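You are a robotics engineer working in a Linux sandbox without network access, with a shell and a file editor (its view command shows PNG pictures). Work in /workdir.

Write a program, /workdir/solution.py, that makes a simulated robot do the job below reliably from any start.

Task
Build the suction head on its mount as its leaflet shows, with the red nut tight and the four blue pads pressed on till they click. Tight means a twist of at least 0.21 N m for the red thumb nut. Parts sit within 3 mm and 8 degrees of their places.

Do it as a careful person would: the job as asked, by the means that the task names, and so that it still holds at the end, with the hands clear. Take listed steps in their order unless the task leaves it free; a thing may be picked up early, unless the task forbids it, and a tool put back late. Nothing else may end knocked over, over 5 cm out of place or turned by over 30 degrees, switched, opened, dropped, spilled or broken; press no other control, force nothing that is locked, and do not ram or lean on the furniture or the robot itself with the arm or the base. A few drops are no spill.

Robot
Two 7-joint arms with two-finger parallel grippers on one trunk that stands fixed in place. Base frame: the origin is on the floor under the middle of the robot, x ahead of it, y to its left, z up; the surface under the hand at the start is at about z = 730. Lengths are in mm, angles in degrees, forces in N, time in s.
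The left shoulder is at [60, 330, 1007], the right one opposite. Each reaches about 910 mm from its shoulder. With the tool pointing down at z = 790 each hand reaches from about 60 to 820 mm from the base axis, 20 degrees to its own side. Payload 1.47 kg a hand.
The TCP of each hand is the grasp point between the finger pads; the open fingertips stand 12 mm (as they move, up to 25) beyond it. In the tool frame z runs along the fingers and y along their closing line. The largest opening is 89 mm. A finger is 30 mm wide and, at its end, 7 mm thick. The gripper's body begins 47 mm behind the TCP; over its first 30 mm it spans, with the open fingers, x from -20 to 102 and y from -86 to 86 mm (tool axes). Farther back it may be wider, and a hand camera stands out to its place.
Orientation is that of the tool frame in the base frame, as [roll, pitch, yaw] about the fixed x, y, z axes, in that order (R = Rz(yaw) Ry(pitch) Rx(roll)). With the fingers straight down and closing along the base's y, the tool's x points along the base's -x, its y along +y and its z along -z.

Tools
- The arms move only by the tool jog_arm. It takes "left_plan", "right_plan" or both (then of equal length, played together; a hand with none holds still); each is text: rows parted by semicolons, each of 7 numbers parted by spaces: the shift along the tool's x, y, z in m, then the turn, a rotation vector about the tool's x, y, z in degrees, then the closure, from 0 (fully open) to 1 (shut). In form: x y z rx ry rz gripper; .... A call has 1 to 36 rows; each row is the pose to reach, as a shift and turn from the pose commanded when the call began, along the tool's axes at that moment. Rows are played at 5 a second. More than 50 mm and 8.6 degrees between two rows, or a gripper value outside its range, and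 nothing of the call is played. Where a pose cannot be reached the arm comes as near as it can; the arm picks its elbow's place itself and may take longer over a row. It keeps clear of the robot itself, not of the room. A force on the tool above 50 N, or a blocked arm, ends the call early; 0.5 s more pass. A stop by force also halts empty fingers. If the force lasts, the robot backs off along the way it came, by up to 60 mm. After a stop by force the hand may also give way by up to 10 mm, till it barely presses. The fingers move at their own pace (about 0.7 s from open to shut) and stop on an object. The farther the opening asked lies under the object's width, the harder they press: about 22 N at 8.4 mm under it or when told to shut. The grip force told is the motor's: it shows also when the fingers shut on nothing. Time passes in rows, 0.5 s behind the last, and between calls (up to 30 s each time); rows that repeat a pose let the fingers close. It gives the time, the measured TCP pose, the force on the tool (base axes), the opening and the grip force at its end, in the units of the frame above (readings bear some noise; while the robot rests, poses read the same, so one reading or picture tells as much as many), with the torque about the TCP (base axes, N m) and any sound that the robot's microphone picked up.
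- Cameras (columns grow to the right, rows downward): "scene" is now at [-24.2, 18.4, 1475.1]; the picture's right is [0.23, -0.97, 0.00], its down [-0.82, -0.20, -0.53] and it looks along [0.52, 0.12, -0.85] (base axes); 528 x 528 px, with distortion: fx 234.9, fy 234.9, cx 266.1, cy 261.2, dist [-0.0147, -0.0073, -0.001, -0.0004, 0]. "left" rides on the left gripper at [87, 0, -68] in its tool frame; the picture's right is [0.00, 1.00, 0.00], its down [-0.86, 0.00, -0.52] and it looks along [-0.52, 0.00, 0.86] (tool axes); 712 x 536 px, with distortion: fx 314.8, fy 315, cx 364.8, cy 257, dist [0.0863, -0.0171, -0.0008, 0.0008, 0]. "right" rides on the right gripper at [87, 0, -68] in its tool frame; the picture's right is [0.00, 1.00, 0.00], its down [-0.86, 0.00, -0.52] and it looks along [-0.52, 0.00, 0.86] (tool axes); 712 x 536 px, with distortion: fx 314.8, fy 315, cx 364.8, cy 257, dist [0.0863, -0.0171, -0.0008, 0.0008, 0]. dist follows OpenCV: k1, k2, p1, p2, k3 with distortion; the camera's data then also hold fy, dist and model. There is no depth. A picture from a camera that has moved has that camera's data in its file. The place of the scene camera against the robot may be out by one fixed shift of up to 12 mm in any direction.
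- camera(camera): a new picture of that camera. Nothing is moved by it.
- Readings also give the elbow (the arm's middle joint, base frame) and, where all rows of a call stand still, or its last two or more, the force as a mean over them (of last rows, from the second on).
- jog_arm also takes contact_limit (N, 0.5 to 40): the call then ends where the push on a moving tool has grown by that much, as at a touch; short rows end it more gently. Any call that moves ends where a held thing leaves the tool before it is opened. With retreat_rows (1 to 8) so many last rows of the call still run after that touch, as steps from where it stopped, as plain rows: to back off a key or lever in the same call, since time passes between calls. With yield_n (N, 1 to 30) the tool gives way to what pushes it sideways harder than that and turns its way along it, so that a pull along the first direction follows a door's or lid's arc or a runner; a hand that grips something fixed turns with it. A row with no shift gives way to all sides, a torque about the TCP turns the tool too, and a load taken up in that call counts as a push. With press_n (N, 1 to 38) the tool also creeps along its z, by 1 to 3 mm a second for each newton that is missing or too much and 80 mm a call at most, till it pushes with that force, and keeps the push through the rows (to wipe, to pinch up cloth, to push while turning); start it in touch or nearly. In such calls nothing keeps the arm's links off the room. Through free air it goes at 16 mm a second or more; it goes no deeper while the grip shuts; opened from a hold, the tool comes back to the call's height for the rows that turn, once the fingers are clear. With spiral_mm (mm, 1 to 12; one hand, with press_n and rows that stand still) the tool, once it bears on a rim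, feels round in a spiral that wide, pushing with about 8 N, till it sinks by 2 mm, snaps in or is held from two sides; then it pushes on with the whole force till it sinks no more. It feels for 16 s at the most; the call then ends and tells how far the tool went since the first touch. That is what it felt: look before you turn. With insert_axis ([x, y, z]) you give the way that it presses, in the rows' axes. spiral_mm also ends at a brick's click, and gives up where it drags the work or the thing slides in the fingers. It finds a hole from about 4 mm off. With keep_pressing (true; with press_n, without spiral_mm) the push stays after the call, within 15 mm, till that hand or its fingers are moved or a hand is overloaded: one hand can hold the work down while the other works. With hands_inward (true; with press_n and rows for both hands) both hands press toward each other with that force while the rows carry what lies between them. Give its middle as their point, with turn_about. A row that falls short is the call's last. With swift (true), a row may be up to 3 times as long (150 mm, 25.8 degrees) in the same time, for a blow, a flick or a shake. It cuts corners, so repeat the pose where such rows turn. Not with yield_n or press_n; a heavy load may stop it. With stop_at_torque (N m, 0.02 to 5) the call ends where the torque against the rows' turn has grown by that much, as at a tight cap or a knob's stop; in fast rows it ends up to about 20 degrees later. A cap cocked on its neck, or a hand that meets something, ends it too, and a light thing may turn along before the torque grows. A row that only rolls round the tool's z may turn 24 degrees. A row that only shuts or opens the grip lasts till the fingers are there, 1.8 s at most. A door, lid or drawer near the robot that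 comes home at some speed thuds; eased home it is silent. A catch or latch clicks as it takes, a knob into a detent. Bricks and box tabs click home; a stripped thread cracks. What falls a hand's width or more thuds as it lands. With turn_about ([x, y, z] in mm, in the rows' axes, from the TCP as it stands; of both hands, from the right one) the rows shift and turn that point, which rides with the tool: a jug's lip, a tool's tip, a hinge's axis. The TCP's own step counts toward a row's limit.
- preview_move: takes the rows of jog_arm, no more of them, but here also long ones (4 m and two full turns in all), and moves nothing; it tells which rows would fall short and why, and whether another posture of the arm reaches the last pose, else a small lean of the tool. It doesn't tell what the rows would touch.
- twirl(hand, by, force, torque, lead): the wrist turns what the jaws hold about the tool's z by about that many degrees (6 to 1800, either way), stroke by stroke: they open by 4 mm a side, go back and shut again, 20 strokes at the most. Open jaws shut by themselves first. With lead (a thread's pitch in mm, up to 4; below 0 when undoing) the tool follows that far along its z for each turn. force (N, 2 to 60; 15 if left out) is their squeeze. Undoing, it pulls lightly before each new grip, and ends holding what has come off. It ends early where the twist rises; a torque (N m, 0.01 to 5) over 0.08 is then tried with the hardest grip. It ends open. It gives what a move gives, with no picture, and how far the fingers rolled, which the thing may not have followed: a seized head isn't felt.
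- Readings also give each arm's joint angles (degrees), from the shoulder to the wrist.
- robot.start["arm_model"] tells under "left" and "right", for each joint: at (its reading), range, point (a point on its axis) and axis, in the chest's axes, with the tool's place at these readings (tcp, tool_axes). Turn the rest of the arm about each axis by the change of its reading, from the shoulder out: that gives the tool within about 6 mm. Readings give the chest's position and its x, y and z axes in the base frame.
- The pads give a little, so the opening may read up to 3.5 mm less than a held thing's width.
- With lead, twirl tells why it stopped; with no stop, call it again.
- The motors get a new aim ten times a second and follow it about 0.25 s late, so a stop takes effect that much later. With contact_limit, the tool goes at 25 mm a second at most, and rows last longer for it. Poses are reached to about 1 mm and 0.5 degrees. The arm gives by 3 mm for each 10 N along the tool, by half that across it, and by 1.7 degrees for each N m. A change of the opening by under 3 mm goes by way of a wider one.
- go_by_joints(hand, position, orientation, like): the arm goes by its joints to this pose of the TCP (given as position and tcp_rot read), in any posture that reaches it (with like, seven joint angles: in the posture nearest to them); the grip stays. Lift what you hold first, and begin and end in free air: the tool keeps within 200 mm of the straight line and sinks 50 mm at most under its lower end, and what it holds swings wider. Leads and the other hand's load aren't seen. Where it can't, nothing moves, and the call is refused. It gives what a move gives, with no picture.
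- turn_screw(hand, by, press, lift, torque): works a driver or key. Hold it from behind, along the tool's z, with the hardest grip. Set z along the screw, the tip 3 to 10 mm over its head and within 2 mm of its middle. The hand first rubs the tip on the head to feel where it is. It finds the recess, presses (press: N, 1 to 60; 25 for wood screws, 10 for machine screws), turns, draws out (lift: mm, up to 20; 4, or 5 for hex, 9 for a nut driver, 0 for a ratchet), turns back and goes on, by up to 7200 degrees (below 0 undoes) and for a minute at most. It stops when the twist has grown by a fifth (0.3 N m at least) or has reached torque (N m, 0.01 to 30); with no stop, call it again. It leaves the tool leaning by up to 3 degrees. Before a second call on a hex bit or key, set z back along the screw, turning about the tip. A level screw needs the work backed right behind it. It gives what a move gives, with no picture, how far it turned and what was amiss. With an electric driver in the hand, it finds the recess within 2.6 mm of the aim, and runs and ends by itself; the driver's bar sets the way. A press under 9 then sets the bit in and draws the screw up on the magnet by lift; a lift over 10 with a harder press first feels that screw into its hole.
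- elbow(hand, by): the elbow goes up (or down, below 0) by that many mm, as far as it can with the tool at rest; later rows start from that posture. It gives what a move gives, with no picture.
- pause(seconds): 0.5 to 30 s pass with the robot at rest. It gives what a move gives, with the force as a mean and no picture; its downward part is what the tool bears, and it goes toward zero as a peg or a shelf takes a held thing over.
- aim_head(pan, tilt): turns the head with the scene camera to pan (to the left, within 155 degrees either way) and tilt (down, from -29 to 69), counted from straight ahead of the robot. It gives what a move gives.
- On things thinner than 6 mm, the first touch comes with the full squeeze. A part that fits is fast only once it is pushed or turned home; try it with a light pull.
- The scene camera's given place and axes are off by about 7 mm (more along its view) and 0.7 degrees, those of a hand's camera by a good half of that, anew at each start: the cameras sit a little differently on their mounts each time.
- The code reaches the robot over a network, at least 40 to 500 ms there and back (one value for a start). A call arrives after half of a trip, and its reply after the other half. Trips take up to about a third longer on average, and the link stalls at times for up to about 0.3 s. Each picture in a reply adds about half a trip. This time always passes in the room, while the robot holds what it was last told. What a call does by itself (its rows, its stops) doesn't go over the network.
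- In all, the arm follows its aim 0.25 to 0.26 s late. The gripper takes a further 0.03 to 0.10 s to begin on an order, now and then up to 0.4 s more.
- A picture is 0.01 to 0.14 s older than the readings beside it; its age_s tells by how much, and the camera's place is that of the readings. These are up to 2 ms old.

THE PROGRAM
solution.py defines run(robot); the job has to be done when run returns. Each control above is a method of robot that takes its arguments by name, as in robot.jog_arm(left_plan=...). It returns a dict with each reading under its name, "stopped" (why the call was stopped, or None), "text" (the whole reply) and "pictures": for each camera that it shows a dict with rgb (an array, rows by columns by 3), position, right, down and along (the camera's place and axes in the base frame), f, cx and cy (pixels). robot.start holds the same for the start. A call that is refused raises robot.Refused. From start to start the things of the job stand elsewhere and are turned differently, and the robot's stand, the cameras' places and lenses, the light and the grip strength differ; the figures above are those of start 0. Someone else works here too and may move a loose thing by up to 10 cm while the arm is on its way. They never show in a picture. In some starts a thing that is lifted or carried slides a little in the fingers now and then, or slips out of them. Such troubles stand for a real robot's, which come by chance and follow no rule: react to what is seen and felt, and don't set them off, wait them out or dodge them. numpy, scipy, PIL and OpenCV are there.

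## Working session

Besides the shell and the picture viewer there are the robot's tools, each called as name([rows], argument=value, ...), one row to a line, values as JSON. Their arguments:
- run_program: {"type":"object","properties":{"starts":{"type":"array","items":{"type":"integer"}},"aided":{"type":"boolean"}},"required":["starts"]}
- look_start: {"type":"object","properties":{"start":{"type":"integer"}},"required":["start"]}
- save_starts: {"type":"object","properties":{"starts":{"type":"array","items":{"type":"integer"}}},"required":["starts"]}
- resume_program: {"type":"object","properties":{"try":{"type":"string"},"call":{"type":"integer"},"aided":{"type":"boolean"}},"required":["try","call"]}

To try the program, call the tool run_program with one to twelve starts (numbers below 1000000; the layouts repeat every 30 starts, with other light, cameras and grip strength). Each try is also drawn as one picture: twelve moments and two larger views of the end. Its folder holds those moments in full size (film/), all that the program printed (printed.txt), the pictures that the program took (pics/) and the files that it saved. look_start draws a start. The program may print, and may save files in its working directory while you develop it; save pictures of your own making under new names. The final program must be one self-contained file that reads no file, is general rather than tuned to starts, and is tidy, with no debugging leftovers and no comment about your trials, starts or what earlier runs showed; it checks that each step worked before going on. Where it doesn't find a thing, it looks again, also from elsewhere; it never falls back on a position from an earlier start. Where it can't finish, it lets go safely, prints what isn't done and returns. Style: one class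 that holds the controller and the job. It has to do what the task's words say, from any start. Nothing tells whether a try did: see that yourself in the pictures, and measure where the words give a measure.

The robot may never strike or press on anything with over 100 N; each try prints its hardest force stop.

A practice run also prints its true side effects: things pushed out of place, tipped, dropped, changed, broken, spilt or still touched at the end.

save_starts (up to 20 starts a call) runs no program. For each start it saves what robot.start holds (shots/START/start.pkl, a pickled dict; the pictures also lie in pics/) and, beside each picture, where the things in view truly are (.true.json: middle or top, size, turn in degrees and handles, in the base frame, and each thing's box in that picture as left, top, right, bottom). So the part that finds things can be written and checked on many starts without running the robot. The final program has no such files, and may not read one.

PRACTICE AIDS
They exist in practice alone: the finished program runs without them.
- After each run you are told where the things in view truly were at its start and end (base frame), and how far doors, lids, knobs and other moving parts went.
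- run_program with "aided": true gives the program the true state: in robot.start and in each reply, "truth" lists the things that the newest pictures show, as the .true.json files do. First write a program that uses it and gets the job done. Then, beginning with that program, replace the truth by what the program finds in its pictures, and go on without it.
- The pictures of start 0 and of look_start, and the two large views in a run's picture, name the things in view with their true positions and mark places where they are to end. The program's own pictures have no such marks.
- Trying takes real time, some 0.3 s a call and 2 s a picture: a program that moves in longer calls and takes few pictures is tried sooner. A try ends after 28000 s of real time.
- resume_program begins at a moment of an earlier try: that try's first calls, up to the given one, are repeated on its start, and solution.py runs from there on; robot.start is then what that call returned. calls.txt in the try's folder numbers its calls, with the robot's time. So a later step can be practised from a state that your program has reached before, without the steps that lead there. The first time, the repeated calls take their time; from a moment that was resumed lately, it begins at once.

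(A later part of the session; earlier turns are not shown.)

```bash
cd /workdir; sed -n 1,520p solution.py
```

```text
"""Builds the suction head on its mount.

Order of the leaflet: coupling, seal, filter, sleeve, seal, cross, red nut, four pads.
Everything is found with the hand cameras, by fitting the parts' outlines to the pictures.
Lengths are in mm, angles in degrees, places in the base frame.
"""
from types import SimpleNamespace as Record

import cv2
import numpy as np
from scipy.spatial.transform import Rotation

HANDS = ("left", "right")
SHOULDERS = {"left": np.array([60.0, 330.0, 1007.0]), "right": np.array([60.0, -330.0, 1007.0])}
UP = np.array([0.0, 0.0, 1.0])
TABLE = 730.0
SHELF = TABLE + 83.4  # the top of the seated cross

# Outer profiles (radius, height over the underside) of the round bodies.
PROFILES = {
    "mount": [(41.7, 0), (41.7, 11.7)],
    "coupling": [(27.7, 0.5), (27.7, 19.6)],
    "seal": [(26.8, 0), (26.8, 4.8)],
    "filter": [(21.7, 1.5), (21.7, 27.6), (19.2, 30)],
    "sleeve": [(26.7, 0), (26.7, 29.7)],
    "cross": [(27.8, 0), (27.8, 11.7)],
    "nut": [(15.4, 4.5), (15.4, 14.7)],
    "pad": [(9.2, 0), (9.2, 11), (13.9, 15), (9, 19), (14.9, 27)],
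}
POST = [(7.6, 26.0), (7.6, 59.5), (4.0, 86.0)]  # the post on the coupling
# Hue, hue tolerance and least saturation of the coloured parts; then hue and least saturation in glare.
TINTS = {"seal": (20, 8, 0.53, 52, 0.38), "sleeve": (151, 22, 0.32, 165, 0.14), "nut": (2, 10, 0.3, 8, 0.26),
         "pad": (215, 14, 0.46, 185, 0.22), "wood": (33, 10, 0.24, 53, 0.15)}
# The others are all but colourless: their range of brightness, against that of the whole picture.
GREYS = {"mount": (0.8, 9.0), "coupling": (0.0, 1.35), "filter": (0.95, 9.0), "cross": (0.8, 9.0)}
# Heights at which an upright part may rest: on the table, on a board, on its pedestal.
RESTS = {"pad": np.array([0.0, 8.0]), "seal": np.array([0.0, 8.0, 15.8])}
LYING = {"pad": 75.0, "coupling": 107.0}  # how far these lean when they lie on their sides
NIPPLES = 54.0 * np.array([[1, 0, 0], [0, 1, 0], [-1, 0, 0], [0, -1, 0]])
# Width across the fingers, height of the held spot, and how far the fingertips pass that spot.
GRIPS = {"coupling": (9.6, 66.5, 5.0), "seal": (53.8, 2.5, 4.5), "filter": (43.3, 21.0, 9.0),
         "sleeve": (52.8, 21.0, 9.0), "cross": (60.8, 6.0, 3.8), "nut": (31.2, 9.5, 5.5), "pad": (29.0, 27.0, 16.0)}
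# The leaflet's steps: part, height of its underside when seated, and how far it slides down a close fit.
STEPS = [("coupling", 12.0, 9.0), ("seal", 31.8, 51.0), ("filter", 36.7, 46.0), ("sleeve", 36.7, 31.0),
         ("seal", 66.7, 16.0), ("cross", 71.7, 27.0), ("nut", 83.6, 7.0), *[("pad", 83.6, 10.0)] * 4]
ORDER = [kind for kind, _, _ in STEPS]
KEYED = ("coupling", "cross")  # these sit on a square
REVERSIBLE = ("seal", "filter", "sleeve")  # these are alike at both ends
THREAD = 8.0  # how far above its seat the nut takes the thread
PITCH = 1.25
TRAVEL = TABLE + 160.0  # height of the TCP on its ways
TILTS = (-30.0, 60.0)  # how far the tool can lean close over the table
ENTRY = 50.0  # length of the last way to a part, along the fingers
SHADOW = 110.0  # a part this near to the mount may be hidden under the cross
LEAFLET = 420.0  # width of the leaflet
STATION = 440.0  # how far to each side of the mount the next leaflets begin
POSTURE = [0.0, -35.0, 10.0, 140.0, 0.0, 75.0, 0.0]  # joint angles that leave an arm room every way
PATIENCE = 9  # setbacks in one step after which the job is given up


def turn(axis, degrees):
    return Rotation.from_euler(axis, degrees, degrees=True).as_matrix()


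def wrap(angle, period=360.0):
    return (angle + period / 2) % period - period / 2


def heading(vector):
    return np.degrees(np.arctan2(vector[1], vector[0]))


def circle(radius, height, count=24, shift=0.0):
    angles = (np.arange(count) + shift) * 2 * np.pi / count
    return np.c_[radius * np.cos(angles), radius * np.sin(angles), np.full(count, height)]


def tool_axes(yaw, tilt):
    """Tool frame with its camera side toward yaw and its fingers leaning that way by tilt."""
    return turn("z", yaw) @ turn("y", -tilt) @ np.diag([1.0, -1.0, -1.0])


def angle_between(pose, other):
    return np.hypot(pose.yaw - other.yaw, pose.tilt - other.tilt)


def fingertip(width):
    """How far the fingertips stand beyond the TCP at an opening."""
    return np.sqrt(55.0 ** 2 - (width / 2 - 9.0) ** 2) - 30.0


class Setback(Exception):
    """A step did not go as it should."""


class Builder:
    """Sees, moves and builds."""

    def __init__(self, robot):
        self.robot = robot
        self.state = robot.start
        self.shapes = self.make_shapes()
        self.cameras = {}
        for hand in HANDS:
            picture = robot.start["pictures"][hand]
            tool = Rotation.from_euler("xyz", self.state[hand + "_tcp_rot"], degrees=True).as_matrix()
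            axes = np.array([picture["right"], picture["down"], picture["along"]]).T
            place = np.array(picture["position"]) - self.state[hand + "_position"]
            # The error holds the camera's shift and turn on its mount, and the error of the hand's height.
            self.cameras[hand] = Record(given=tool.T @ axes, place=tool.T @ place, error=np.zeros(7))
        self.aims = {hand: self.pose(hand) for hand in HANDS}
        self.openings = {hand: 89.0 for hand in HANDS}
        self.mount = self.leaflet = self.held = self.area = self.retreat = None
        self.mounts = {}            # the mount as each hand measures it
        self.parts = []             # loose parts
        self.decoys = []            # other things that look like fallen parts
        self.built = []             # seated parts
        self.overview = []          # the last pictures of the whole bench
        self.boards = np.zeros((0, 3))
        self.blocked = []           # poses that an arm did not get to
        self.cramped = set()        # arms that have fallen short in their present posture
        self.placed = False         # whether the part of the present step has been put on
        self.clicked = False        # whether it has been heard to snap in

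    # ------------------------------------------------------------------ shapes

    @staticmethod
    def lathe(profile, creases=False, count=48):
        """Edge samples of a round body: point, tangent, both faces' normals, crease flag."""
        def ring(radial, height, shift=0.0):
            return circle(radial, height, count, shift)
        corners = np.array([(0, profile[0][1]), *profile, (0, profile[-1][1])], float)
        steps = np.diff(corners, axis=0)
        lengths = np.linalg.norm(steps, axis=1)
        steps /= lengths[:, None]
        rows = []
        for i, (radius, height) in enumerate(profile):
            (r0, z0), (r1, z1) = steps[i], steps[i + 1]
            crease = np.full(count, creases and i == len(profile) - 1)
            rows.append(np.c_[ring(radius, height), ring(1, 0, count / 4), ring(z0, -r0), ring(z1, -r1), crease])
            for along in np.arange(2.0, lengths[i + 1] - 1, 2.5) if i + 1 < len(profile) else ():
                rows.append(np.c_[ring(radius + along * r1, height + along * z1), ring(r1, z1),
                                  ring(z1, -r1, -0.5), ring(z1, -r1, 0.5), np.zeros(count)])
        return np.vstack(rows)

    @staticmethod
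    def lugs(yaws, inner, outer, half, height):
        """Edge samples round the tops of straight arms that stand out from a hub."""
        side = np.arange(inner + 2, outer - 1, 3.0)
        rows = [[x, s * half, height, 1, 0, 0, 0, s, 0, 0, 0, 1, 1] for x in side for s in (-1, 1)]
        rows += [[outer, y, height, 0, 1, 0, 1, 0, 0, 0, 0, 1, 1] for y in np.linspace(2 - half, half - 2, 7)]
        rows = np.array(rows, float)
        return np.vstack([np.c_[(rows[:, :12].reshape(-1, 3) @ turn("z", yaw).T).reshape(-1, 12), rows[:, 12]]
                          for yaw in yaws])

    def make_shapes(self):
        shapes = {kind: self.lathe(profile, kind == "coupling") for kind, profile in PROFILES.items()}
        shapes["low seal"] = self.lathe(PROFILES["seal"], True)[-48:]  # near the bench its side is lost in shadow
        shapes["lying coupling"] = np.vstack([self.lathe(PROFILES["coupling"]), self.lathe(POST[:2])[48:-48]])
        disc, hub = (self.lathe(PROFILES[kind], True, 72) for kind in ("mount", "cross"))
        shapes["mount"] = np.vstack([disc[disc[:, 12] > 0], self.lugs((0, 180), 42, 61.9, 11.8, 4.3)])
        hub = hub[(hub[:, 12] > 0) & (np.abs(hub[:, :2]).min(axis=1) > 13)]
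        shapes["cross"] = np.vstack([hub, self.lugs((0, 90, 180, 270), 26, 66.8, 10.8, 11.5)])
        return shapes

    # ------------------------------------------------------------------ pictures

    def make_view(self, hand, picture, readings):
        """A picture with the pose of the tool that took it."""
        given = np.array([picture["right"], picture["down"], picture["along"]]).T
        image = cv2.GaussianBlur(np.asarray(picture["rgb"], np.float32), (0, 0), 0.7)
        hsv = cv2.cvtColor(image / 255, cv2.COLOR_RGB2HSV)
        return Record(hand=hand, image=image, hsv=hsv, level=np.median(hsv[..., 2]),
                      tcp=np.array(readings[hand + "_position"], float),
                      tool=Rotation.from_matrix(given @ self.cameras[hand].given.T).as_matrix(),
                      width=readings[hand + "_grip_width"], dist=np.array(picture["dist"], float),
                      lens=np.array([[picture["f"], 0, picture["cx"]], [0, picture["fy"], picture["cy"]], [0, 0, 1]]))

    def eye(self, view):
        """Place and axes of the camera of a view, with the calibration applied."""
        camera = self.cameras[view.hand]
        axes = view.tool @ camera.given
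        place = view.tcp + view.tool @ camera.place + axes @ camera.error[:3] + UP * camera.error[6]
        return place, axes @ Rotation.from_rotvec(camera.error[3:6]).as_matrix()

    def project(self, view, points):
        place, axes = self.eye(view)
        local = (points - place) @ axes
        x, y = np.clip(local[:, :2] / np.maximum(local[:, 2:], 1.0), -1.6, 1.6).T
        k1, k2, p1, p2, k3 = view.dist
        r2 = x * x + y * y
        gain = 1 + r2 * (k1 + r2 * (k2 + r2 * k3))
        bent = np.c_[x * gain + 2 * p1 * x * y + p2 * (r2 + 2 * x * x),
                     y * gain + 2 * p2 * x * y + p1 * (r2 + 2 * y * y)]
        return bent * np.diag(view.lens)[:2] + view.lens[:2, 2]

    def on_plane(self, view, pixel, height):
        """Where the ray through a pixel meets a level plane."""
        place, axes = self.eye(view)
        ray = axes @ np.r_[cv2.undistortPoints(np.array([[pixel]], float), view.lens, view.dist).ravel(), 1]
        return place + ray * (height - place[2]) / min(ray[2], -0.1)

    def visible(self, view, points, margin=6):
        """Which points lie in the picture and are not hidden by the gripper."""
        pixels = self.project(view, points)
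        seen = np.all((pixels > margin) & (pixels < np.array(view.image.shape[1::-1]) - margin), axis=1)
        tcp = view.tcp + UP * self.cameras[view.hand].error[6]
        start, ends = (self.eye(view)[0] - tcp) @ view.tool, (points - tcp) @ view.tool
        for x in (17.0, 0.0, -17.0):
            share = (start[0] - x) / np.maximum(start[0] - ends[:, 0], 1e-6)
            _, y, z = (start + (ends - start) * share[:, None]).T
            back, beside = fingertip(view.width) + 1.5 - z, np.abs(y) - view.width / 2
            finger = (back > 0) & (beside > -0.5) & (beside < 11 + 0.5 * back)
            seen &= ~((share < 1) & (finger | (z < -38)))
        return seen

    def colours_at(self, view, points):
        """The colours that the view shows at some points; not a number where they are hidden."""
        pixels = self.project(view, points)[None].astype(np.float32)
        colours = cv2.remap(view.image, pixels, None, cv2.INTER_LINEAR)[0]
        return np.where(self.visible(view, points)[:, None], colours, np.nan)

    @staticmethod
    def tinted(kind, hsv, strictness=1.0):
        hue, tolerance, saturation, pale_hue, pale_saturation = TINTS[kind]
        glare = np.clip(wrap(hsv[..., 0] - hue) / (pale_hue - hue), 0, 1) * (hsv[..., 2] > 0.96)
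        return ((np.abs(wrap(hsv[..., 0] - hue - glare * (pale_hue - hue))) < tolerance) & (hsv[..., 2] > 0.06)
                & (hsv[..., 1] > strictness * (saturation + glare * (pale_saturation - saturation))))

    def from_above(self, view, centre, half, scale=1.5):
        """The picture redrawn as a map of the level plane through centre: colours, validity, places."""
        ticks = np.arange(-half, half + 0.1, scale)
        places = centre + np.dstack([*np.meshgrid(ticks, ticks, indexing="ij"), np.zeros((len(ticks),) * 2)])
        pixels = self.project(view, places.reshape(-1, 3)).reshape(len(ticks), -1, 2).astype(np.float32)
        valid = self.visible(view, places.reshape(-1, 3)).reshape(len(ticks), -1)
        return cv2.remap(view.image, pixels, None, cv2.INTER_LINEAR, borderMode=cv2.BORDER_REPLICATE), valid, places

    # ------------------------------------------------------------------ fitting outlines

    def outline(self, view, part):
        """The part's edge samples that the view should show: places, pixels, outward normals and lengths."""
        posture = "lying " if part.axes[2, 2] < 0.7 else "low " if part.place[2] < TABLE + 24 else ""
        shape = self.shapes.get(posture + part.kind, self.shapes[part.kind])
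        points = shape[:, :3] @ part.axes.T + part.place
        tangents, first, second = (shape[:, i:i + 3] @ part.axes.T for i in (3, 6, 9))
        toward = self.eye(view)[0] - points
        front, other = (first * toward).sum(axis=1) > 0, (second * toward).sum(axis=1) > 0
        keep = (front != other) | (front & other & (shape[:, 12] > 0))
        points, tangents, outward = points[keep], tangents[keep], (first + second)[keep]
        pixels = self.project(view, points)
        normals = (self.project(view, points + 0.2 * tangents) - pixels)[:, ::-1] * [1, -1]
        lengths = np.linalg.norm(normals, axis=1) + 1e-9
        sides = np.sign(((self.project(view, points + 0.2 * outward) - pixels) * normals).sum(axis=1))
        normals *= (sides / lengths)[:, None]
        keep = self.visible(view, points)
        share = keep.mean()
        x, y, z = ((points - view.tcp) @ view.tool).T
        keep &= (np.abs(x) > 25) | (np.abs(y) < view.width / 2 - 2.5) | (z > fingertip(view.width) + 6)
        if part.kind == "pad" or posture + part.kind == "lying coupling":  # these hide some of their own edges
            rings = [self.project(view, circle(r, z) @ part.axes.T + part.place) for r, z in PROFILES[part.kind]]
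            for pair in zip(rings, rings[1:]):
                hull = cv2.convexHull(np.vstack(pair).astype(np.float32))
                keep &= np.array([cv2.pointPolygonTest(hull, tuple(p), False) < 0 for p in pixels + normals])
        return points[keep], pixels[keep], normals[keep], lengths[keep] / lengths.max(), share

    def find_edges(self, view, kind, pixels, normals, reach):
< truncated lines 267-274 >
...B2HSV)
            inside, chroma = self.tinted(kind, hsv), self.tinted(kind, hsv, 0.4) * hsv[..., 1] * hsv[..., 2]
            fitting = (inside[:, :-10] | inside[:, 2:-8]) & ~inside[:, 10:]
            if kind == "seal":
                fitting |= chroma[:, 2:-8] > 1.3 * chroma[:, 10:] + 0.08
        elif kind == "filter":
            fitting = colours[:, :-10].min(axis=2) > colours[:, 10:].min(axis=2) + 10
        else:
            fitting = np.ones(slope.shape, bool)
        before, peak, after = slope[:, :-2], slope[:, 1:-1], slope[:, 2:]
        merit = np.sqrt(peak) * np.exp(-0.5 * (offsets[1:-1] / reach) ** 2)
        merit *= (peak >= before) & (peak > after) & (peak > 5) & fitting[:, 1:-1]
        best = (np.arange(len(pixels)), merit.argmax(axis=1))
        fine = 0.25 * (before - after)[best] / np.minimum((before - 2 * peak + after)[best], -1e-6)
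        return offsets[1:-1][best[1]] + fine, merit[best] > 0

    def fit(self, parts, views, spreads, reaches=(8, 6, 4, 3, 2, 2), frame=np.eye(3), calibrate=None):
        """Moves the parts' outlines onto the edges in the views, and with them one camera if asked.

        spreads tells how far each part may stray: three shifts and three turns along the axes of frame.
        Each part gets a score: the share of its outline that was found.
        """
        size = 6 * len(parts)
        stray = np.r_[np.ravel(np.array([*spreads, (4, 4, 4, 0.5, 0.5, 0.5)]) * np.repeat([1, np.pi / 180], 3)), 2.0]
        gone = np.r_[np.zeros(size), self.cameras[calibrate].error if calibrate else np.zeros(7)]
        for reach in reaches:
            normal, pull = np.diag(stray ** -2.0), -gone / stray ** 2
            for i, part in enumerate(parts):
                hits = total = part.shown = 0
                for view in views:
                    points, pixels, normals, lengths, share = self.outline(view, part)
                    if share < 0.4 or len(points) < 12:
                        continue
                    errors, real = self.find_edges(view, part.kind, pixels, normals, reach)
                    hits += np.sum(lengths * real * np.clip(1.8 - np.abs(errors), 0, 1))
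                    total += lengths.sum()
                    part.shown = max(part.shown, share)
                    place, axes = self.eye(view)
                    local = (points - place) @ axes
                    sense = np.c_[normals, -(normals * local[:, :2]).sum(axis=1) / local[:, 2]]
                    sense = sense * view.lens[0, 0] / local[:, 2:]
                    shifts = sense @ axes.T
                    rows = np.zeros((len(points), size + 7))
                    rows[:, 6 * i:6 * i + 6] = np.c_[shifts @ frame, np.cross(points - part.place, shifts) @ frame]
                    if calibrate:
                        rows[:, size:] = np.c_[-sense, -np.cross(local, sense), -sense @ axes[2]]
                    weights = lengths * real / (1 + (errors / max(0.4, reach / 5)) ** 2)
                    normal += rows.T @ (rows * weights[:, None])
                    pull += rows.T @ (weights * errors)
                part.score = hits / max(total, 1)
            step = np.linalg.solve(normal, pull)
            gone += step
            for part, change in zip(parts, step[:size].reshape(-1, 6)):
                part.place = part.place + frame @ change[:3]
                part.axes = Rotation.from_rotvec(frame @ change[3:]).as_matrix() @ part.axes
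            if calibrate:
                self.cameras[calibrate].error = gone[size:].copy()

    # ------------------------------------------------------------------ finding things

    @staticmethod
    def middle(part):
        return part.place + part.axes[:, 2] * PROFILES[part.kind][-1][1] / 2

    @staticmethod
    def lean(part):
        return np.degrees(np.arccos(np.clip(part.axes[2, 2], -1, 1)))

    @staticmethod
    def lowest(part):
        """Height of the part's lowest point."""
        rise = part.axes[2, 2]
        rings = [(0, 0), *PROFILES[part.kind], *POST * (part.kind == "coupling")]
        return part.place[2] + min(z * rise - r * np.sqrt(max(0.0, 1 - rise ** 2)) for r, z in rings)

    @staticmethod
    def floor(part):
        """What a loose part rests on: the table or the cross."""
        return SHELF if part.place[2] > TABLE + 70 else TABLE

    def laid(self, kind, view, pixel, floor, axes):
        """A part with these axes, resting on a floor where a pixel shows its middle."""
        part = Record(kind=kind, place=np.zeros(3), axes=axes)
        part.place[2] = floor - self.lowest(part)
        middle = self.middle(part)
        part.place = part.place + self.on_plane(view, pixel, middle[2]) - middle
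        return part

    def silhouette(self, view, part, rings):
        """The picture's pixels within some rings (radius, height) round a part's axis, as a mask from 0 to 1."""
        body = np.vstack([circle(radius, height) for radius, height in rings]) @ part.axes.T + part.place
        hull = cv2.convexHull(np.round(16 * self.project(view, body)).astype(np.int32))
        return cv2.fillConvexPoly(np.zeros(view.image.shape[:2], np.uint8), hull, 255, cv2.LINE_AA, 4) / 255

    def blobs(self, view, kind, known):
        """Middle pixel and floor of the patches with a part's colour and about its size, but for the known parts."""
        if kind in TINTS:
            mask = np.uint8(self.tinted(kind, view.hsv))
        elif kind == "coupling":
            mask = cv2.morphologyEx(np.uint8(view.hsv[..., 2] < 0.5 * view.level), cv2.MORPH_CLOSE, np.ones((7, 7)))
        else:
            mask = np.uint8((view.hsv[..., 1] < 0.2) & (view.hsv[..., 2] > 1.3 * view.level))
        for part in known:
            mask[self.silhouette(view, part, np.add(PROFILES[kind], (1.5, 0))) > 0.5] = 0
        mask = cv2.morphologyEx(mask, cv2.MORPH_OPEN, np.ones((3, 3)))
        place, axes = self.eye(view)
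        floors = {TABLE: 560, SHELF: 70} if len(self.built) > ORDER.index("cross") else {TABLE: 560}
        for contour in cv2.findContours(mask, cv2.RETR_EXTERNAL, cv2.CHAIN_APPROX_SIMPLE)[0]:
            moments = cv2.moments(cv2.convexHull(contour))
            for floor, extent in floors.items() if moments["m00"] >= 80 else ():
                pixel = (moments["m10"] / moments["m00"], moments["m01"] / moments["m00"])
                spot = self.on_plane(view, pixel, floor + 15)
                radius = max(r for r, _ in PROFILES[kind]) * view.lens[0, 0] / ((spot - place) @ axes[:, 2])
                if (0.4 < moments["m00"] / (np.pi * radius ** 2) < 2.6 and self.before_leaflet(spot) > 0
                        and np.linalg.norm((spot - self.mount.place)[:2]) < extent):
                    yield pixel, floor

    def matches(self, view, kind):
        """Upright parts whose top face lines up with the edges in the view."""
        shape = self.shapes[kind]
        radius, height = PROFILES[kind][-1]
        top = shape[(shape[:, 12] > 0) | (shape[:, 2] == height)]
        if kind == "filter":
            top = top * np.r_[[21 / radius] * 2, np.ones(11)]
        above, rest = self.eye(view)[0][2] - TABLE, TABLE + 12 * (kind == "seal")
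        centre = self.on_plane(view, (view.lens[0, 2], 0.8 * view.lens[1, 2]), rest + height)
        colours, valid, places = self.from_above(view, centre, min(1.1 * above, 420))
        dx, dy = cv2.Sobel(colours, cv2.CV_32F, 0, 1) / 8, cv2.Sobel(colours, cv2.CV_32F, 1, 0) / 8
        xx, yy, xy = (cv2.transform(product, np.full((1, 3), 1 / 3)) for product in (dx * dx, dy * dy, dx * dy))
        field = [cv2.GaussianBlur(f * valid / (xx + yy + 12), (0, 0), 0.8) for f in (xx - yy, 2 * xy)]
        yaws = {"mount": range(0, 180, 10), "cross": range(0, 90, 5)}.get(kind, [0])
        scores = []
        for yaw in yaws:
            cells = tuple(np.round((top[:, :3] @ turn("z", yaw).T)[:, :2].T / 1.5).astype(int) + 48)
            angles = 2 * (np.arctan2(top[:, 4], top[:, 3]) + np.radians(yaw + 90))
            kernels = np.zeros((2, 97, 97), np.float32)
            np.add.at(kernels[0], cells, np.cos(angles) / len(top))
            np.add.at(kernels[1], cells, np.sin(angles) / len(top))
            scores.append(sum(cv2.filter2D(f, -1, k, borderType=cv2.BORDER_CONSTANT) for f, k in zip(field, kernels)))
        best = np.max(scores, axis=0)
        peaks = np.argwhere((best == cv2.dilate(best, np.ones((21, 21)))) & (best > 0.25)
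                            & (self.before_leaflet(places) > 0))
        for i, j in sorted(peaks, key=lambda cell: -best[tuple(cell)])[:40 if kind in TINTS else 12]:
            yaw = yaws[int(np.argmax([score[i, j] for score in scores]))]
            yield Record(kind=kind, place=places[i, j] - UP * height, axes=turn("z", yaw))

    def looks_right(self, view, part):
        """Whether the top face of an upright part has its proper colour."""
        radius, height = PROFILES[part.kind][-1]
        face = np.vstack([circle(share * radius, height) for share in (0.7, 0.9)]) + part.place
        pixels = self.project(view, face[self.visible(view, face)]).astype(int)
        if len(pixels) < 24:
            return False
        hsv = view.hsv[pixels[:, 1], pixels[:, 0]]
        if part.kind in TINTS:
            return self.tinted(part.kind, hsv).mean() > 0.3
        _, saturation, value = np.median(hsv, axis=0)
        darkest, brightest = np.array(GREYS[part.kind]) * min(view.level, 0.52)
        return (darkest < value < brightest and saturation < (0.42 if value < 0.4 else 0.25)
                and self.tinted("sleeve", hsv).mean() < 0.15)

    def fit_upright(self, guess, view):
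        """A standing part fitted to the view, on the nearest height that it can rest at."""
        kind, fits = guess.kind, []
        sight = guess.place - self.eye(view)[0]
        for deeper in (0.0, 5.0, 10.0) if kind == "coupling" else (0.0,):
            part = Record(kind=kind, place=guess.place - sight * [1, 1, 0] * deeper / sight[2], axes=guess.axes)
            if kind in RESTS:
                self.fit([part], [view], [(12, 12, 20 if kind == "seal" else 8, 0.01, 0.01, 0.01)], (8, 6, 4, 3, 2))
                rest = min(self.floor(guess) + RESTS[kind], key=lambda height: abs(height - part.place[2]))
                part.place = part.place + sight * (rest - part.place[2]) / sight[2]
            self.fit([part], [view], [(6, 6, 0.1, 0.01, 0.01, 8 if kind in ("mount", "cross") else 0.01)])
            fits.append(part)
        return max(fits, key=lambda part: part.score)

    def polish(self, part, view):
        """The best of many fits that start near the pose of a part that does not stand."""
        dice, part = np.random.default_rng(0), Record(**vars(part))
        self.fit([part], [view], [(3, 3, 2, 4, 4, 8)], (6, 4, 3, 2, 2))
        for _ in range(24):
            if part.score > 0.92:
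                break
            pixel = self.project(view, self.middle(part)[None] + dice.normal(0, 3, 3))[0]
            swing = Rotation.from_rotvec(dice.normal(0, [9, 9, 14]), degrees=True).as_matrix()
            trial = self.laid(part.kind, view, pixel, self.floor(part), swing @ part.axes)
            self.fit([trial], [view], [(5, 5, 2, 6, 6, 15)])
            if trial.score > part.score and trial.shown > 0.7:
                part = trial
        # So free a fit flatters, and more so in a pose that the part cannot keep by itself.
        part.score -= 0.12 + min(0.1, abs(self.lean(part) - LYING.get(part.kind, 90)) / 250)
        return part

    def read_blob(self, view, kind, pixel, floor):
        """The pose that explains a patch best: standing, upside down, leaning or lying on its side."""
        poses = [self.fit_upright(self.laid(kind, view, pixel, floor, np.eye(3)), view)] if kind in TINTS else []
        if poses and poses[0].score > (0.6 if kind == "seal" else 0.92):
            return poses[0]
        if kind == "pad":
            poses.append(self.laid(kind, view, pixel, floor, turn("x", 180)))
            self.fit(poses[-1:], [view], [(5, 5, 0.1, 0.01, 0.01, 0.01)])
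            poses[-1].score -= 0.06
        yaws = range(0, 0 if kind == "seal" else 360 if kind in LYING else 180, 30)
        lying = [self.laid(kind, view, pixel, floor, turn("z", yaw) @ turn("y", LYING.get(kind, 90))) for yaw in yaws]
        for part in lying:
            self.fit([part], [view], [(5, 5, 2, 4, 4, 15)])
        rough = sorted(lying, key=lambda part: -part.score)[:2]
        if all(part.score < 0.7 for part in poses):
            rough += poses
        poses += [self.polish(part, view) for part in rough if part.score > 0.35]
        return max(poses or lying, key=lambda part: part.score)

    def turn_over(self, view, nut):
        """Turns the nut's pose end over end, and tells so, if its collar and bore then fit the view better."""
        (_, collar), (_, top) = PROFILES["nut"]
        turned = Record(place=nut.place + nut.axes[:, 2] * (collar + top), axes=nut.axes @ turn("x", 180))
        if not self.visible(view, circle(8, top) @ nut.axes.T + nut.place).all():
            return False
        masks = []
        for part in (nut, turned):
            near_end = top * ((self.eye(view)[0] - part.place) @ part.axes[:, 2] > 0)
            body = np.maximum(self.silhouette(view, part, PROFILES["nut"]),
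                              self.silhouette(view, part, [(8, 0), (8, collar)]))
            masks.append(body - self.silhouette(view, part, [(4, near_end)]))
        red, change = view.image @ [1, -0.5, -0.5], masks[1] - masks[0]
        red = np.clip(red / np.average(red, weights=masks[0] + 1e-9), 0, 1)
        if np.sum(change * (red - 0.5)) <= 0.01 * np.abs(change).sum():
            return False
        nut.place, nut.axes = turned.place, turned.axes
        return True

    def search(self, view, kind):
        """The parts of a kind that a view may show, standing or not."""
        listed = [part for part in self.parts if part.kind == kind and self.visible(view, self.middle(part)[None])[0]]
        guesses = [*(part for part in listed if self.lean(part) < 5), *self.matches(view, kind)]
        seen = [self.fit_upright(guess, view) for guess in guesses if self.looks_right(view, guess)]
        seen += [self.polish(part, view) for part in listed if 5 < self.lean(part) < 175]
        if kind in TINTS or kind in ("filter", "coupling") and not any(part.score > 0.7 for part in seen):
            tried = []
            for sure in (0.92, 0.65):
                known = [part for part in seen if part.score > sure]
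                known += [part for part in self.built if part.kind == kind]
                blobs = [blob for blob in self.blobs(view, kind, known) if blob not in tried]
                seen += [self.read_blob(view, kind, *blob) for blob in blobs]
                tried += blobs
        for part in seen if kind == "nut" else ():
            if part.score > 0.45 and self.turn_over(view, part):
                sight = part.place - self.eye(view)[0]
```

```bash
cd /workdir; sed -n 520,900p solution.py
```

```text
                sight = part.place - self.eye(view)[0]
                part.place = part.place + sight * (self.floor(part) - self.lowest(part)) / sight[2]
        return seen

    def detect(self, views, kinds):
        """The parts of these kinds that the views show, best first; a fallen one may be marked as vague."""
        found = []
        for view in views:
            for kind in kinds:
                built = [self.project(view, self.middle(part)[None]) for part in self.built if part.kind == kind]
                least = 0.7 if kind in ("mount", "coupling", "cross", "pad") else 0.6
                for part in self.search(view, kind):
                    pixel, part.vague = self.project(view, self.middle(part)[None]), part.score <= least
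                    if (part.score > least - 0.1 * (self.lean(part) > 5) and part.shown > 0.7
                            and all(np.linalg.norm(pixel - other) > 20 for other in built)):
                        found.append(part)
        found.sort(key=lambda part: part.vague - part.score * part.shown)
        return [part for i, part in enumerate(found) if all(self.apart(part, other) > 22 for other in found[:i])]

    def apart(self, part, other):
        return np.linalg.norm((self.middle(part) - self.middle(other))[:2])

    def find_leaflet(self, views):
        """The foot of the leaflet behind the mount: a long straight step from dark to bright."""
        contrast, leaflet = 12.0, None
        for view in views:
            colours, valid, places = self.from_above(view, self.mount.place + [200, 0, 0], 150, 2.0)
            grey = np.where(valid, colours.min(axis=2), np.nan).astype(np.float32)
            for yaw in range(-16, 17, 2):
                spin = cv2.getRotationMatrix2D((75, 75), -yaw, 1)
                turned = cv2.warpAffine(grey, spin, (151, 151), flags=cv2.INTER_NEAREST, borderValue=np.nan)
                step = np.nan_to_num(turned[4:] - turned[:-4])
                strength = np.percentile(step[:, 15:-15], 45, axis=1)
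                row = int(np.argmax(strength >= 0.8 * strength.max()))
                if strength.max() > contrast:
                    away, along, _ = turn("z", yaw).T
                    contrast = strength.max()
                    leaflet = Record(away=away, along=along, foot=places[75, 75] + away * 2.0 * (row - 72))
        if leaflet:
            ticks, steps = np.arange(-450, 451, 5), []
            for view in views:
                rims = [leaflet.foot + ticks[:, None] * leaflet.along + side * leaflet.away for side in (-12, 8, 16)]
                before, *behind = (self.colours_at(view, rim).min(axis=1) for rim in rims)
                steps.append(np.maximum(*behind) - before)
            votes = np.nan_to_num(np.sign(np.fmax.reduce(steps) - 0.3 * contrast))
            votes = np.convolve(votes, np.ones(int(LEAFLET / 5) + 1), "same") - 99 * (np.abs(ticks) > 150)
            middles = ticks[votes >= votes.max() - 1]
            leaflet.ends = middles.min() - LEAFLET / 2, middles.max() + LEAFLET / 2
        return leaflet

    def before_leaflet(self, points):
        """Distance of points in front of the leaning leaflet, or beside it."""
        if self.leaflet is None:
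            return np.full(np.shape(points)[:-1], 1000.0)
        beyond, along = ((points - self.leaflet.foot) @ axis for axis in (self.leaflet.away, self.leaflet.along))
        beside = np.maximum(self.leaflet.ends[0] - along, along - self.leaflet.ends[1])
        return np.maximum(0.31 * (points[..., 2] - TABLE) - 0.94 * beyond, np.minimum(beside, STATION - np.abs(along)))

    # ------------------------------------------------------------------ moving

    @staticmethod
    def bearing(hand, place):
        return heading(place - SHOULDERS[hand])

    def pose(self, hand):
        """The measured pose, with the yaw counted the way the wrist is wound."""
        place = np.array(self.state[hand + "_position"], float) + UP * self.cameras[hand].error[6]
        axes = Rotation.from_euler("xyz", self.state[hand + "_tcp_rot"], degrees=True).as_matrix()
        joints = self.state[hand + "_joint angles"]
        wound = self.bearing(hand, place) + (joints[4] + joints[6]) * (1 if hand == "left" else -1)
        return Record(hand=hand, place=place, axes=axes, yaw=wound + wrap(heading(axes[:, 1]) + 90 - wound),
                      tilt=np.degrees(np.arctan2(axes[2, 0], -axes[2, 2])))

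    def goal(self, hand, place=None, yaw=None, tilt=None, height=None):
        """A pose to go to; what is not given stays as it was last aimed at."""
        last = self.aims[hand]
        place = np.array(last.place if place is None else place, float)
        place[2] = place[2] if height is None else height
        bearing = self.bearing(hand, place)
        yaw = last.yaw if yaw is None else bearing + wrap(yaw - bearing)
        tilt = last.tilt if tilt is None else tilt
        return Record(hand=hand, place=place, yaw=yaw, tilt=tilt, axes=tool_axes(yaw, tilt))

    def move(self, *goals, step=None, opening=None, hold=1, limit=None, strict=True):
        """Moves straight to the goals. With a force limit, tells whether a touch ended the move."""
        starts = [self.pose(goal.hand) for goal in goals]
        pace = step or (22.0 if self.held else 32.0)
        count = max(max(np.linalg.norm(goal.place - start.place) / pace, angle_between(start, goal) / 5.6, 1)
                    for goal, start in zip(goals, starts))
        shares = np.arange(1, np.ceil(count) + 1) / np.ceil(count)
        if step is None:
            shares = shares * shares * (3 - 2 * shares)
        rows = np.r_[shares, np.ones(hold)]
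        arguments = {} if limit is None else {"contact_limit": limit}
        for goal, start in zip(goals, starts):
            self.openings[goal.hand] = self.openings[goal.hand] if opening is None else opening
            self.aims[goal.hand] = goal
            plan = []
            for share in rows[:36]:
                axes = tool_axes(start.yaw + share * (goal.yaw - start.yaw),
                                 start.tilt + share * (goal.tilt - start.tilt))
                plan.append([*start.axes.T @ (goal.place - start.place) * share / 1000,
                             *Rotation.from_matrix(start.axes.T @ axes).as_rotvec(degrees=True),
                             np.clip(1 - self.openings[goal.hand] / 89, 0, 1)])
            arguments[goal.hand + "_plan"] = "; ".join(" ".join(f"{value:.5f}" for value in row) for row in plan)
        self.state = self.robot.jog_arm(**arguments)
        stopped = self.state["stopped"]
        self.clicked |= any(sound in line for line in self.state["text"].splitlines() if line.startswith("heard")
                            for sound in ("snap", "click"))
        gone = "left the tool" in (stopped or "")
        if self.held and (gone or self.state[self.held.hand + "_grip_width"] < self.held.width - 7):
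            lost, self.held = self.held, None
            raise Setback(f"the {lost.kind} slipped out of the fingers")
        if gone or not stopped and len(shares) > 36:
            return self.move(*goals, step=step, hold=hold, limit=limit, strict=strict)
        if stopped and limit is None:
            raise Setback(stopped)
        for goal in goals if strict and not stopped else ():
            now = self.pose(goal.hand)
            if np.linalg.norm(now.place - goal.place) > 15 or angle_between(now, goal) > 4:
                self.blocked.append(goal)
                self.cramped.add(goal.hand)
                self.aims[goal.hand] = now
                raise Setback(f"the {goal.hand} arm fell short of its goal")
        return bool(stopped)

    def settle(self, goal, within=0.4, limit=6):
        """Comes down onto a pose in small steps, till the hand stands right over it."""
        for above in (3.0, 1.5, 0.0, 0.0, 0.0):
            if self.move(self.goal(goal.hand, goal.place + UP * above, goal.yaw, goal.tilt), step=5, limit=limit):
                return False
            if np.linalg.norm((self.pose(goal.hand).place - goal.place)[:2]) < within:
                break
        return True

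    def ease(self, hand):
        """Gives way to what pushes on the hand, so that it does not jump when the fingers open."""
        for _ in range(3):
            force = np.array(self.state[hand + "_contact_force"])
            if np.linalg.norm(force) > 4:
                self.move(self.goal(hand, self.pose(hand).place + force * [0.15, 0.15, 0.3]))

    def grip(self, hand, opening):
        """Sets the fingers where the hand stands, and gives the width that they come to."""
        self.move(self.goal(hand, self.pose(hand).place), opening=opening, hold=3)
        return self.state[hand + "_grip_width"]

    def rise(self, hand, height=TRAVEL, step=None):
        place = self.pose(hand).place
        if place[2] < height - 3:
            self.move(self.goal(hand, place, height=height), step=step, hold=0)

    def travel(self, goal, opening=None):
        """Goes to a pose in free air, once the other hand is out of the way."""
        other = HANDS[goal.hand == "left"]
        self.rise(goal.hand, min(TRAVEL, goal.place[2]))
        if np.linalg.norm(self.pose(other).place - self.parking(other).place) > 30:
            self.rise(other)
            self.move(self.parking(other), hold=0)
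        start = self.pose(goal.hand)
        way = [self.goal(goal.hand, *(a + share * (b - a) for a, b in
                                      ((start.place, goal.place), (start.yaw, goal.yaw), (start.tilt, goal.tilt))))
               for share in np.linspace(0.1, 0.9, 9)]
        farthest = max(way, key=lambda pose: self.stretch(pose.hand, pose.place, pose.axes))
        if self.stretch(goal.hand, farthest.place, farthest.axes) > 634:
            self.move(self.within_reach(goal.hand, farthest.place, farthest.yaw, farthest.tilt, 600), hold=0)
        self.move(goal, opening=opening, hold=2)

    def unwind(self, hand):
        """Takes an arm back to its usual posture if it is cramped, or if its wrist is near to flipping over."""
        if self.state[hand + "_joint angles"][5] > 15 and (self.held or hand not in self.cramped):
            return
        now = self.pose(hand)
        bearing = np.clip(self.bearing(hand, now.place), -30, 30)
        home = self.goal(hand, SHOULDERS[hand] + 330 * turn("z", bearing)[:, 0], bearing, 0)
        self.move(self.goal(hand, now.place, height=max(now.place[2], TRAVEL + 70)), hold=0, strict=False)
        self.move(self.goal(hand, home.place, tilt=0), hold=0, strict=False)
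        self.cramped.discard(hand)
        orientation = Rotation.from_matrix(home.axes).as_euler("xyz", degrees=True)
        self.state = self.robot.go_by_joints(hand=hand, position=home.place.tolist(), orientation=orientation.tolist(),
                                             like=POSTURE)
        self.aims[hand] = self.pose(hand)

    def parking(self, hand):
        place = SHOULDERS[hand] * [0, 1.5, 1] + [400, 0, 0]
        return self.goal(hand, place, self.bearing(hand, place), 0)

    def look(self, hand):
        return self.make_view(hand, self.robot.camera(camera=hand)["pictures"][hand], self.state)

    # ------------------------------------------------------------------ planning poses

    @staticmethod
    def stretch(hand, place, axes):
        """Distance from the shoulder to the wrist at a pose; the arm is straight at about 640."""
        x, y, z = (SHOULDERS[hand] - place) @ axes
        return np.hypot(np.hypot(x, y) - 76, z + 247)

    def within_reach(self, hand, place, yaw, tilt, reach=620):
        """A goal, drawn toward the shoulder as far as the arm needs it."""
        goal = self.goal(hand, place, yaw, tilt)
        while self.stretch(hand, goal.place, goal.axes) > reach:
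            goal = self.goal(hand, goal.place - 10 * turn("z", self.bearing(hand, goal.place))[:, 0], yaw, tilt)
        return goal

    def is_blocked(self, goal):
        """Whether the arm has already failed to get to a pose like this."""
        return any(goal.hand == bad.hand and np.linalg.norm((goal.place - bad.place)[:2]) < 50
                   and np.hypot(goal.yaw - bad.yaw, 2 * (goal.tilt - bad.tilt)) < 25 for bad in self.blocked)

    def builders(self):
        """The hands that can work straight down at the seat of the present step."""
        place = np.r_[self.seated(len(self.built)).place[:2], TRAVEL]
        stretches = {hand: self.stretch(hand, place, tool_axes(0, 0)) for hand in HANDS}
        return [hand for hand in HANDS if stretches[hand] < max(615, min(*stretches.values(), 634) + 1)]

    def columns(self, parts):
        """The mount, the boards and these parts as upright columns: x, y, radius, top, underside."""
        rows = [(x, y, 4, z, 0) for x, y, z in self.boards]
        for part in [self.mount, *parts]:
            radius, height = max(r for r, _ in PROFILES[part.kind]), PROFILES[part.kind][-1][1]
            middle, base = self.middle(part), part.place[2]
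            if abs(part.axes[2, 2]) < 0.9:
                rows.append((*middle[:2], np.hypot(radius, height / 2), middle[2] + radius, 0))
                post = [part.place + part.axes[:, 2] * along for along in (40, 55, 70, 82) if part.kind == "coupling"]
                rows += [(x, y, 9, z + 8, 0) for x, y, z in post]
                continue
            underside = base * (base > TABLE + 60)
            rows.append((*middle[:2], radius, middle[2] + height / 2, underside))
            extras = {"mount": [(0, 0, 14, 20), (50, 0, 16, 7), (-50, 0, 16, 7)], "coupling": [(0, 0, 8, 86)],
                      "cross": [(*place[:2] * share, 14, top) for place in NIPPLES
                                for share, top in ((0.6, 12), (0.85, 12), (1.06, 22))]}
            rows += [(*(part.place + part.axes @ [x, y, 0])[:2], r, base + z, underside)
                     for x, y, r, z in extras.get(part.kind, ())]
        return np.array(rows)

    @staticmethod
    def gripper(width, opening):
        """Points on the fingers, what lies between them, the body, the camera and the wrist, in the tool frame."""
        tip, gap = fingertip(width), opening / 2
        fingers = [(x, y, tip - back) for x in (-15, 0, 15)
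                   for back, out in ((0, 7), (12, 14), (24, 15), (35, 17), (45, 24))
                   for y in (-gap - out, -gap, 0, gap, gap + out)]
        knuckles = [(x, side * (gap + out), tip - back) for x in (-11, 11) for side in (-1, 1)
                    for back, out in ((50, 34), (57, 45), (64, 54), (80, 49))]
        body = [(x * half, y, z) for x in (-1, 0, 1) for y in np.linspace(-55, 55, 9)
                for half, z in ((24, -45), (27, -65), (31, -90), (34, -120), (36, -150))]
        boxes = [(x, y, z) for y in (-20, 0, 20) for x, z in
                 ((-42, -72), (-58, -72), (-58, -112), (55, -100), (71, -75), (86, -66), (100, -60), (114, -84))]
        return np.vstack([fingers, knuckles, body, boxes, circle(55, -160), circle(70, -200), circle(110, -250)])

    def clearance(self, points, columns, from_above=True):
        """The least distance of some points from the columns and the leaflet, also on their way down if asked."""
        near = np.linalg.norm(columns[:, :2] - points[0, :2], axis=1) < np.where(columns[:, 3] < TABLE + 10, 150, 400)
        x, y, radius, top, underside = columns[near].T
        gaps = np.maximum(np.hypot(points[:, :1] - x, points[:, 1:2] - y) - radius, points[:, 2:] - top)
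        if not from_above:
            gaps = np.maximum(gaps, underside - points[:, 2:])
        return min(gaps.min(initial=99), self.before_leaflet(points).min() - 4)

    def best_pose(self, goals, width, opening, others, reach=622, margin=2, entry=0.0):
        """Of these goals, the one that is easiest to reach and leaves most room, or None.

        The hand is to come straight down, and then to go along its fingers for the length of entry.
        """
        shape, columns, ranked = self.gripper(width, opening), self.columns(others), []
        for goal in goals:
            stretches = [self.stretch(goal.hand, np.r_[goal.place[:2], z], goal.axes) for z in (goal.place[2], TRAVEL)]
            wrist = abs(goal.yaw - self.bearing(goal.hand, goal.place))
            if max(stretches) > reach or min(stretches) < 170 or wrist > (135 if abs(goal.tilt) < 25 else 105):
                continue
            if self.is_blocked(goal):
                continue
            idle = np.linalg.norm(self.aims[goal.hand].place - self.parking(goal.hand).place) < 30
            from_trunk = np.linalg.norm((goal.place - 247 * goal.axes[:, 2])[:2])
            strain = max(max(stretches) - 560, 8 * (max(stretches) - 605), 220 - min(stretches),
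                         4 * (200 - from_trunk), 0) / 25
            slant = abs(goal.tilt) / 5 + 3 * (goal.tilt != 0) + 3 * (abs(goal.tilt) > 25)
            ranked.append(((wrist / 70) ** 2 + slant + strain + idle, goal))
        least, best = np.inf, None
        for cost, goal in sorted(ranked, key=lambda pair: pair[0]):
            if cost - 12 >= least:
                break
            room = np.inf
            for back in np.unique(np.linspace(0, entry, 5)):
                if room > margin:
                    points = (shape - [0, 0, back]) @ goal.axes.T + goal.place
                    room = min(room, self.clearance(points, columns, back == entry))
            if room > margin and cost - min(room, 12) < least:
                least, best = cost - min(room, 12), goal
        return best

    def span(self, part):
        """The width by which a part is gripped: a coupling that does not stand is taken by its disc."""
        by_disc = part.kind == "coupling" and self.lean(part) > 20
        return 2 * PROFILES["coupling"][0][0] if by_disc else GRIPS[part.kind][0]

    def grasp(self, part, hand, yaw, tilt, ahead=0.0):
        """The pose from which a hand grips a part, or the spot that lies a little ahead of its middle."""
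        _, height, past = GRIPS[part.kind]
        floor = min(part.place[2] + height - past, part.place[2] + 1.5 if part.kind != "coupling" else np.inf)
        awkward = self.lean(part) > 20 or abs(tilt) > 25
        if awkward:
            height, past = (21.0, 12.0) if part.kind == "pad" else (PROFILES[part.kind][-1][1] / 2, 8.0)
            floor = self.floor(part) + 1.5
        axes, forward = tool_axes(yaw, tilt), turn("z", yaw)[:, 0]
        spot = part.place + part.axes[:, 2] * height
        corner = past * axes[:, 2] - 15 * np.sign(tilt) * axes[:, 0]  # the lowest corner of the fingertips
        lift = max(0, max(floor, TABLE + 1.5) - spot[2] - corner[2])
        if awkward:
            ahead -= np.clip(corner @ forward / 2, -lift, lift)
        place = spot + ahead * forward - (fingertip(self.span(part)) - past) * axes[:, 2] + UP * lift
        return self.goal(hand, place, yaw, tilt)

    def hold(self, part, pose, width):
        """How a part sits in a hand that grips it from a pose, once the fingers have centred and squared it."""
        axes, middle = pose.axes.T @ part.axes, (self.middle(part) - pose.place) @ pose.axes
        length, axis = PROFILES[part.kind][-1][1], axes[:, 2]
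        by_ends = abs(axis[1]) > 0.4 and abs(width - length) < abs(width - self.span(part))
        squared = axis * ([0, 1, 0] if by_ends else [1, 0, 1]) + 1e-6
        axes = Rotation.align_vectors([squared], [axis])[0].as_matrix() @ axes
        return Record(kind=part.kind, hand=pose.hand, width=width, pose=pose, axes=axes,
                      offset=middle * [1, 0, 1] - axes[:, 2] * length / 2)

    @staticmethod
    def upright_tilt(held):
        """The tilt of the tool at which a held part stands upright."""
        x, _, z = held.axes[:, 2]
        return wrap(np.degrees(np.arctan2(x, -z)) - 15, 180 if held.kind in REVERSIBLE else 360) + 15

    def plan_seat(self, held):
        """The pose in which a hand holds its part upright on the present seat, or None."""
        target, tilt = self.seated(len(self.built), held.hand), self.upright_tilt(held)
        if abs(tilt) > (6 if held.kind == "seal" else 27):
            return None
        target.place[2] += THREAD * (held.kind == "nut")
        tilt *= abs(tilt) > 1.5
        first = heading(target.axes[:, 0]) - heading(tool_axes(0, tilt) @ held.axes[:, 0])
        yaws = first + np.arange(0, 360, 90 if held.kind in KEYED else 15)
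        goals = [self.goal(held.hand, target.place - tool_axes(yaw, tilt) @ held.offset, yaw, tilt) for yaw in yaws]
        others = self.parts + [part for part in self.built if part.kind in ("nut", "pad")]
        reach = 634 if held is self.held else 612 if tilt else 628
        return self.best_pose(goals, held.width, held.width + 15, others, reach)

    def plan_grasp(self, part, others, direct, margin=2):
        """A grasp that lets the part go straight onto the mount, or else one to set it down anew."""
        lean, width = self.lean(part), self.span(part)

        def held(hand, yaw, tilt):
            return self.hold(part, self.grasp(part, hand, yaw, tilt), width)

        if lean <= 20:
            square = part.kind == "cross" or hasattr(part, "skew")
            yaws = heading(part.axes[:, 0]) + 45 * (part.kind == "cross") + np.arange(0, 360, 90 if square else 10)
            tilts = (0, 8, 16, 22, -8, -16) + (-30, 34, 46, 58) * (part.kind in ("nut", "pad"))
            tilts = (0,) if direct and part.kind == "coupling" else tilts
            ways = [(hand, tilt) for hand in HANDS for tilt in tilts
                    if not direct or self.plan_seat(held(hand, yaws[0], tilt))]
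            choices = [[(hand, yaw, tilt) for hand, tilt in ways for yaw in yaws]]
        elif direct:
            return None
        else:
            # Best are the grasps from which the wrist can bring the part nearest to upright.
            skews = [0] if margin > 0 else [0, -20, 20] if part.kind == "coupling" else range(0, 180, 20)
            yaws = range(0, 360, 15) if lean > 150 else np.add.outer(skews, [0, 180]).ravel() + heading(part.axes[:, 2])
            ways = [(hand, yaw, tilt) for hand in HANDS for yaw in yaws for tilt in (-30, -15, 0, 15, 30, 45, 58)]
            needed = np.array([self.upright_tilt(held(*way)) for way in ways])
            left = np.abs(needed - np.clip(needed, *TILTS))
            choices = [[way for way, rest in zip(ways, left) if rest < most]
                       for most in (max(20, lean - 80), max(40, lean - 55), 180)]
        entry = ENTRY * (self.lowest(part) < TABLE + 5)
        for ways in choices:
            goals = [self.grasp(part, *way, ahead) for way in ways for ahead in ((0,) if margin > 0 else (0, -7, 7))]
            goal = self.best_pose(goals, width, width + 18, others, margin=margin, entry=entry)
            if goal:
                return goal
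        return None

    # ------------------------------------------------------------------ taking stock

    def wanted(self):
```

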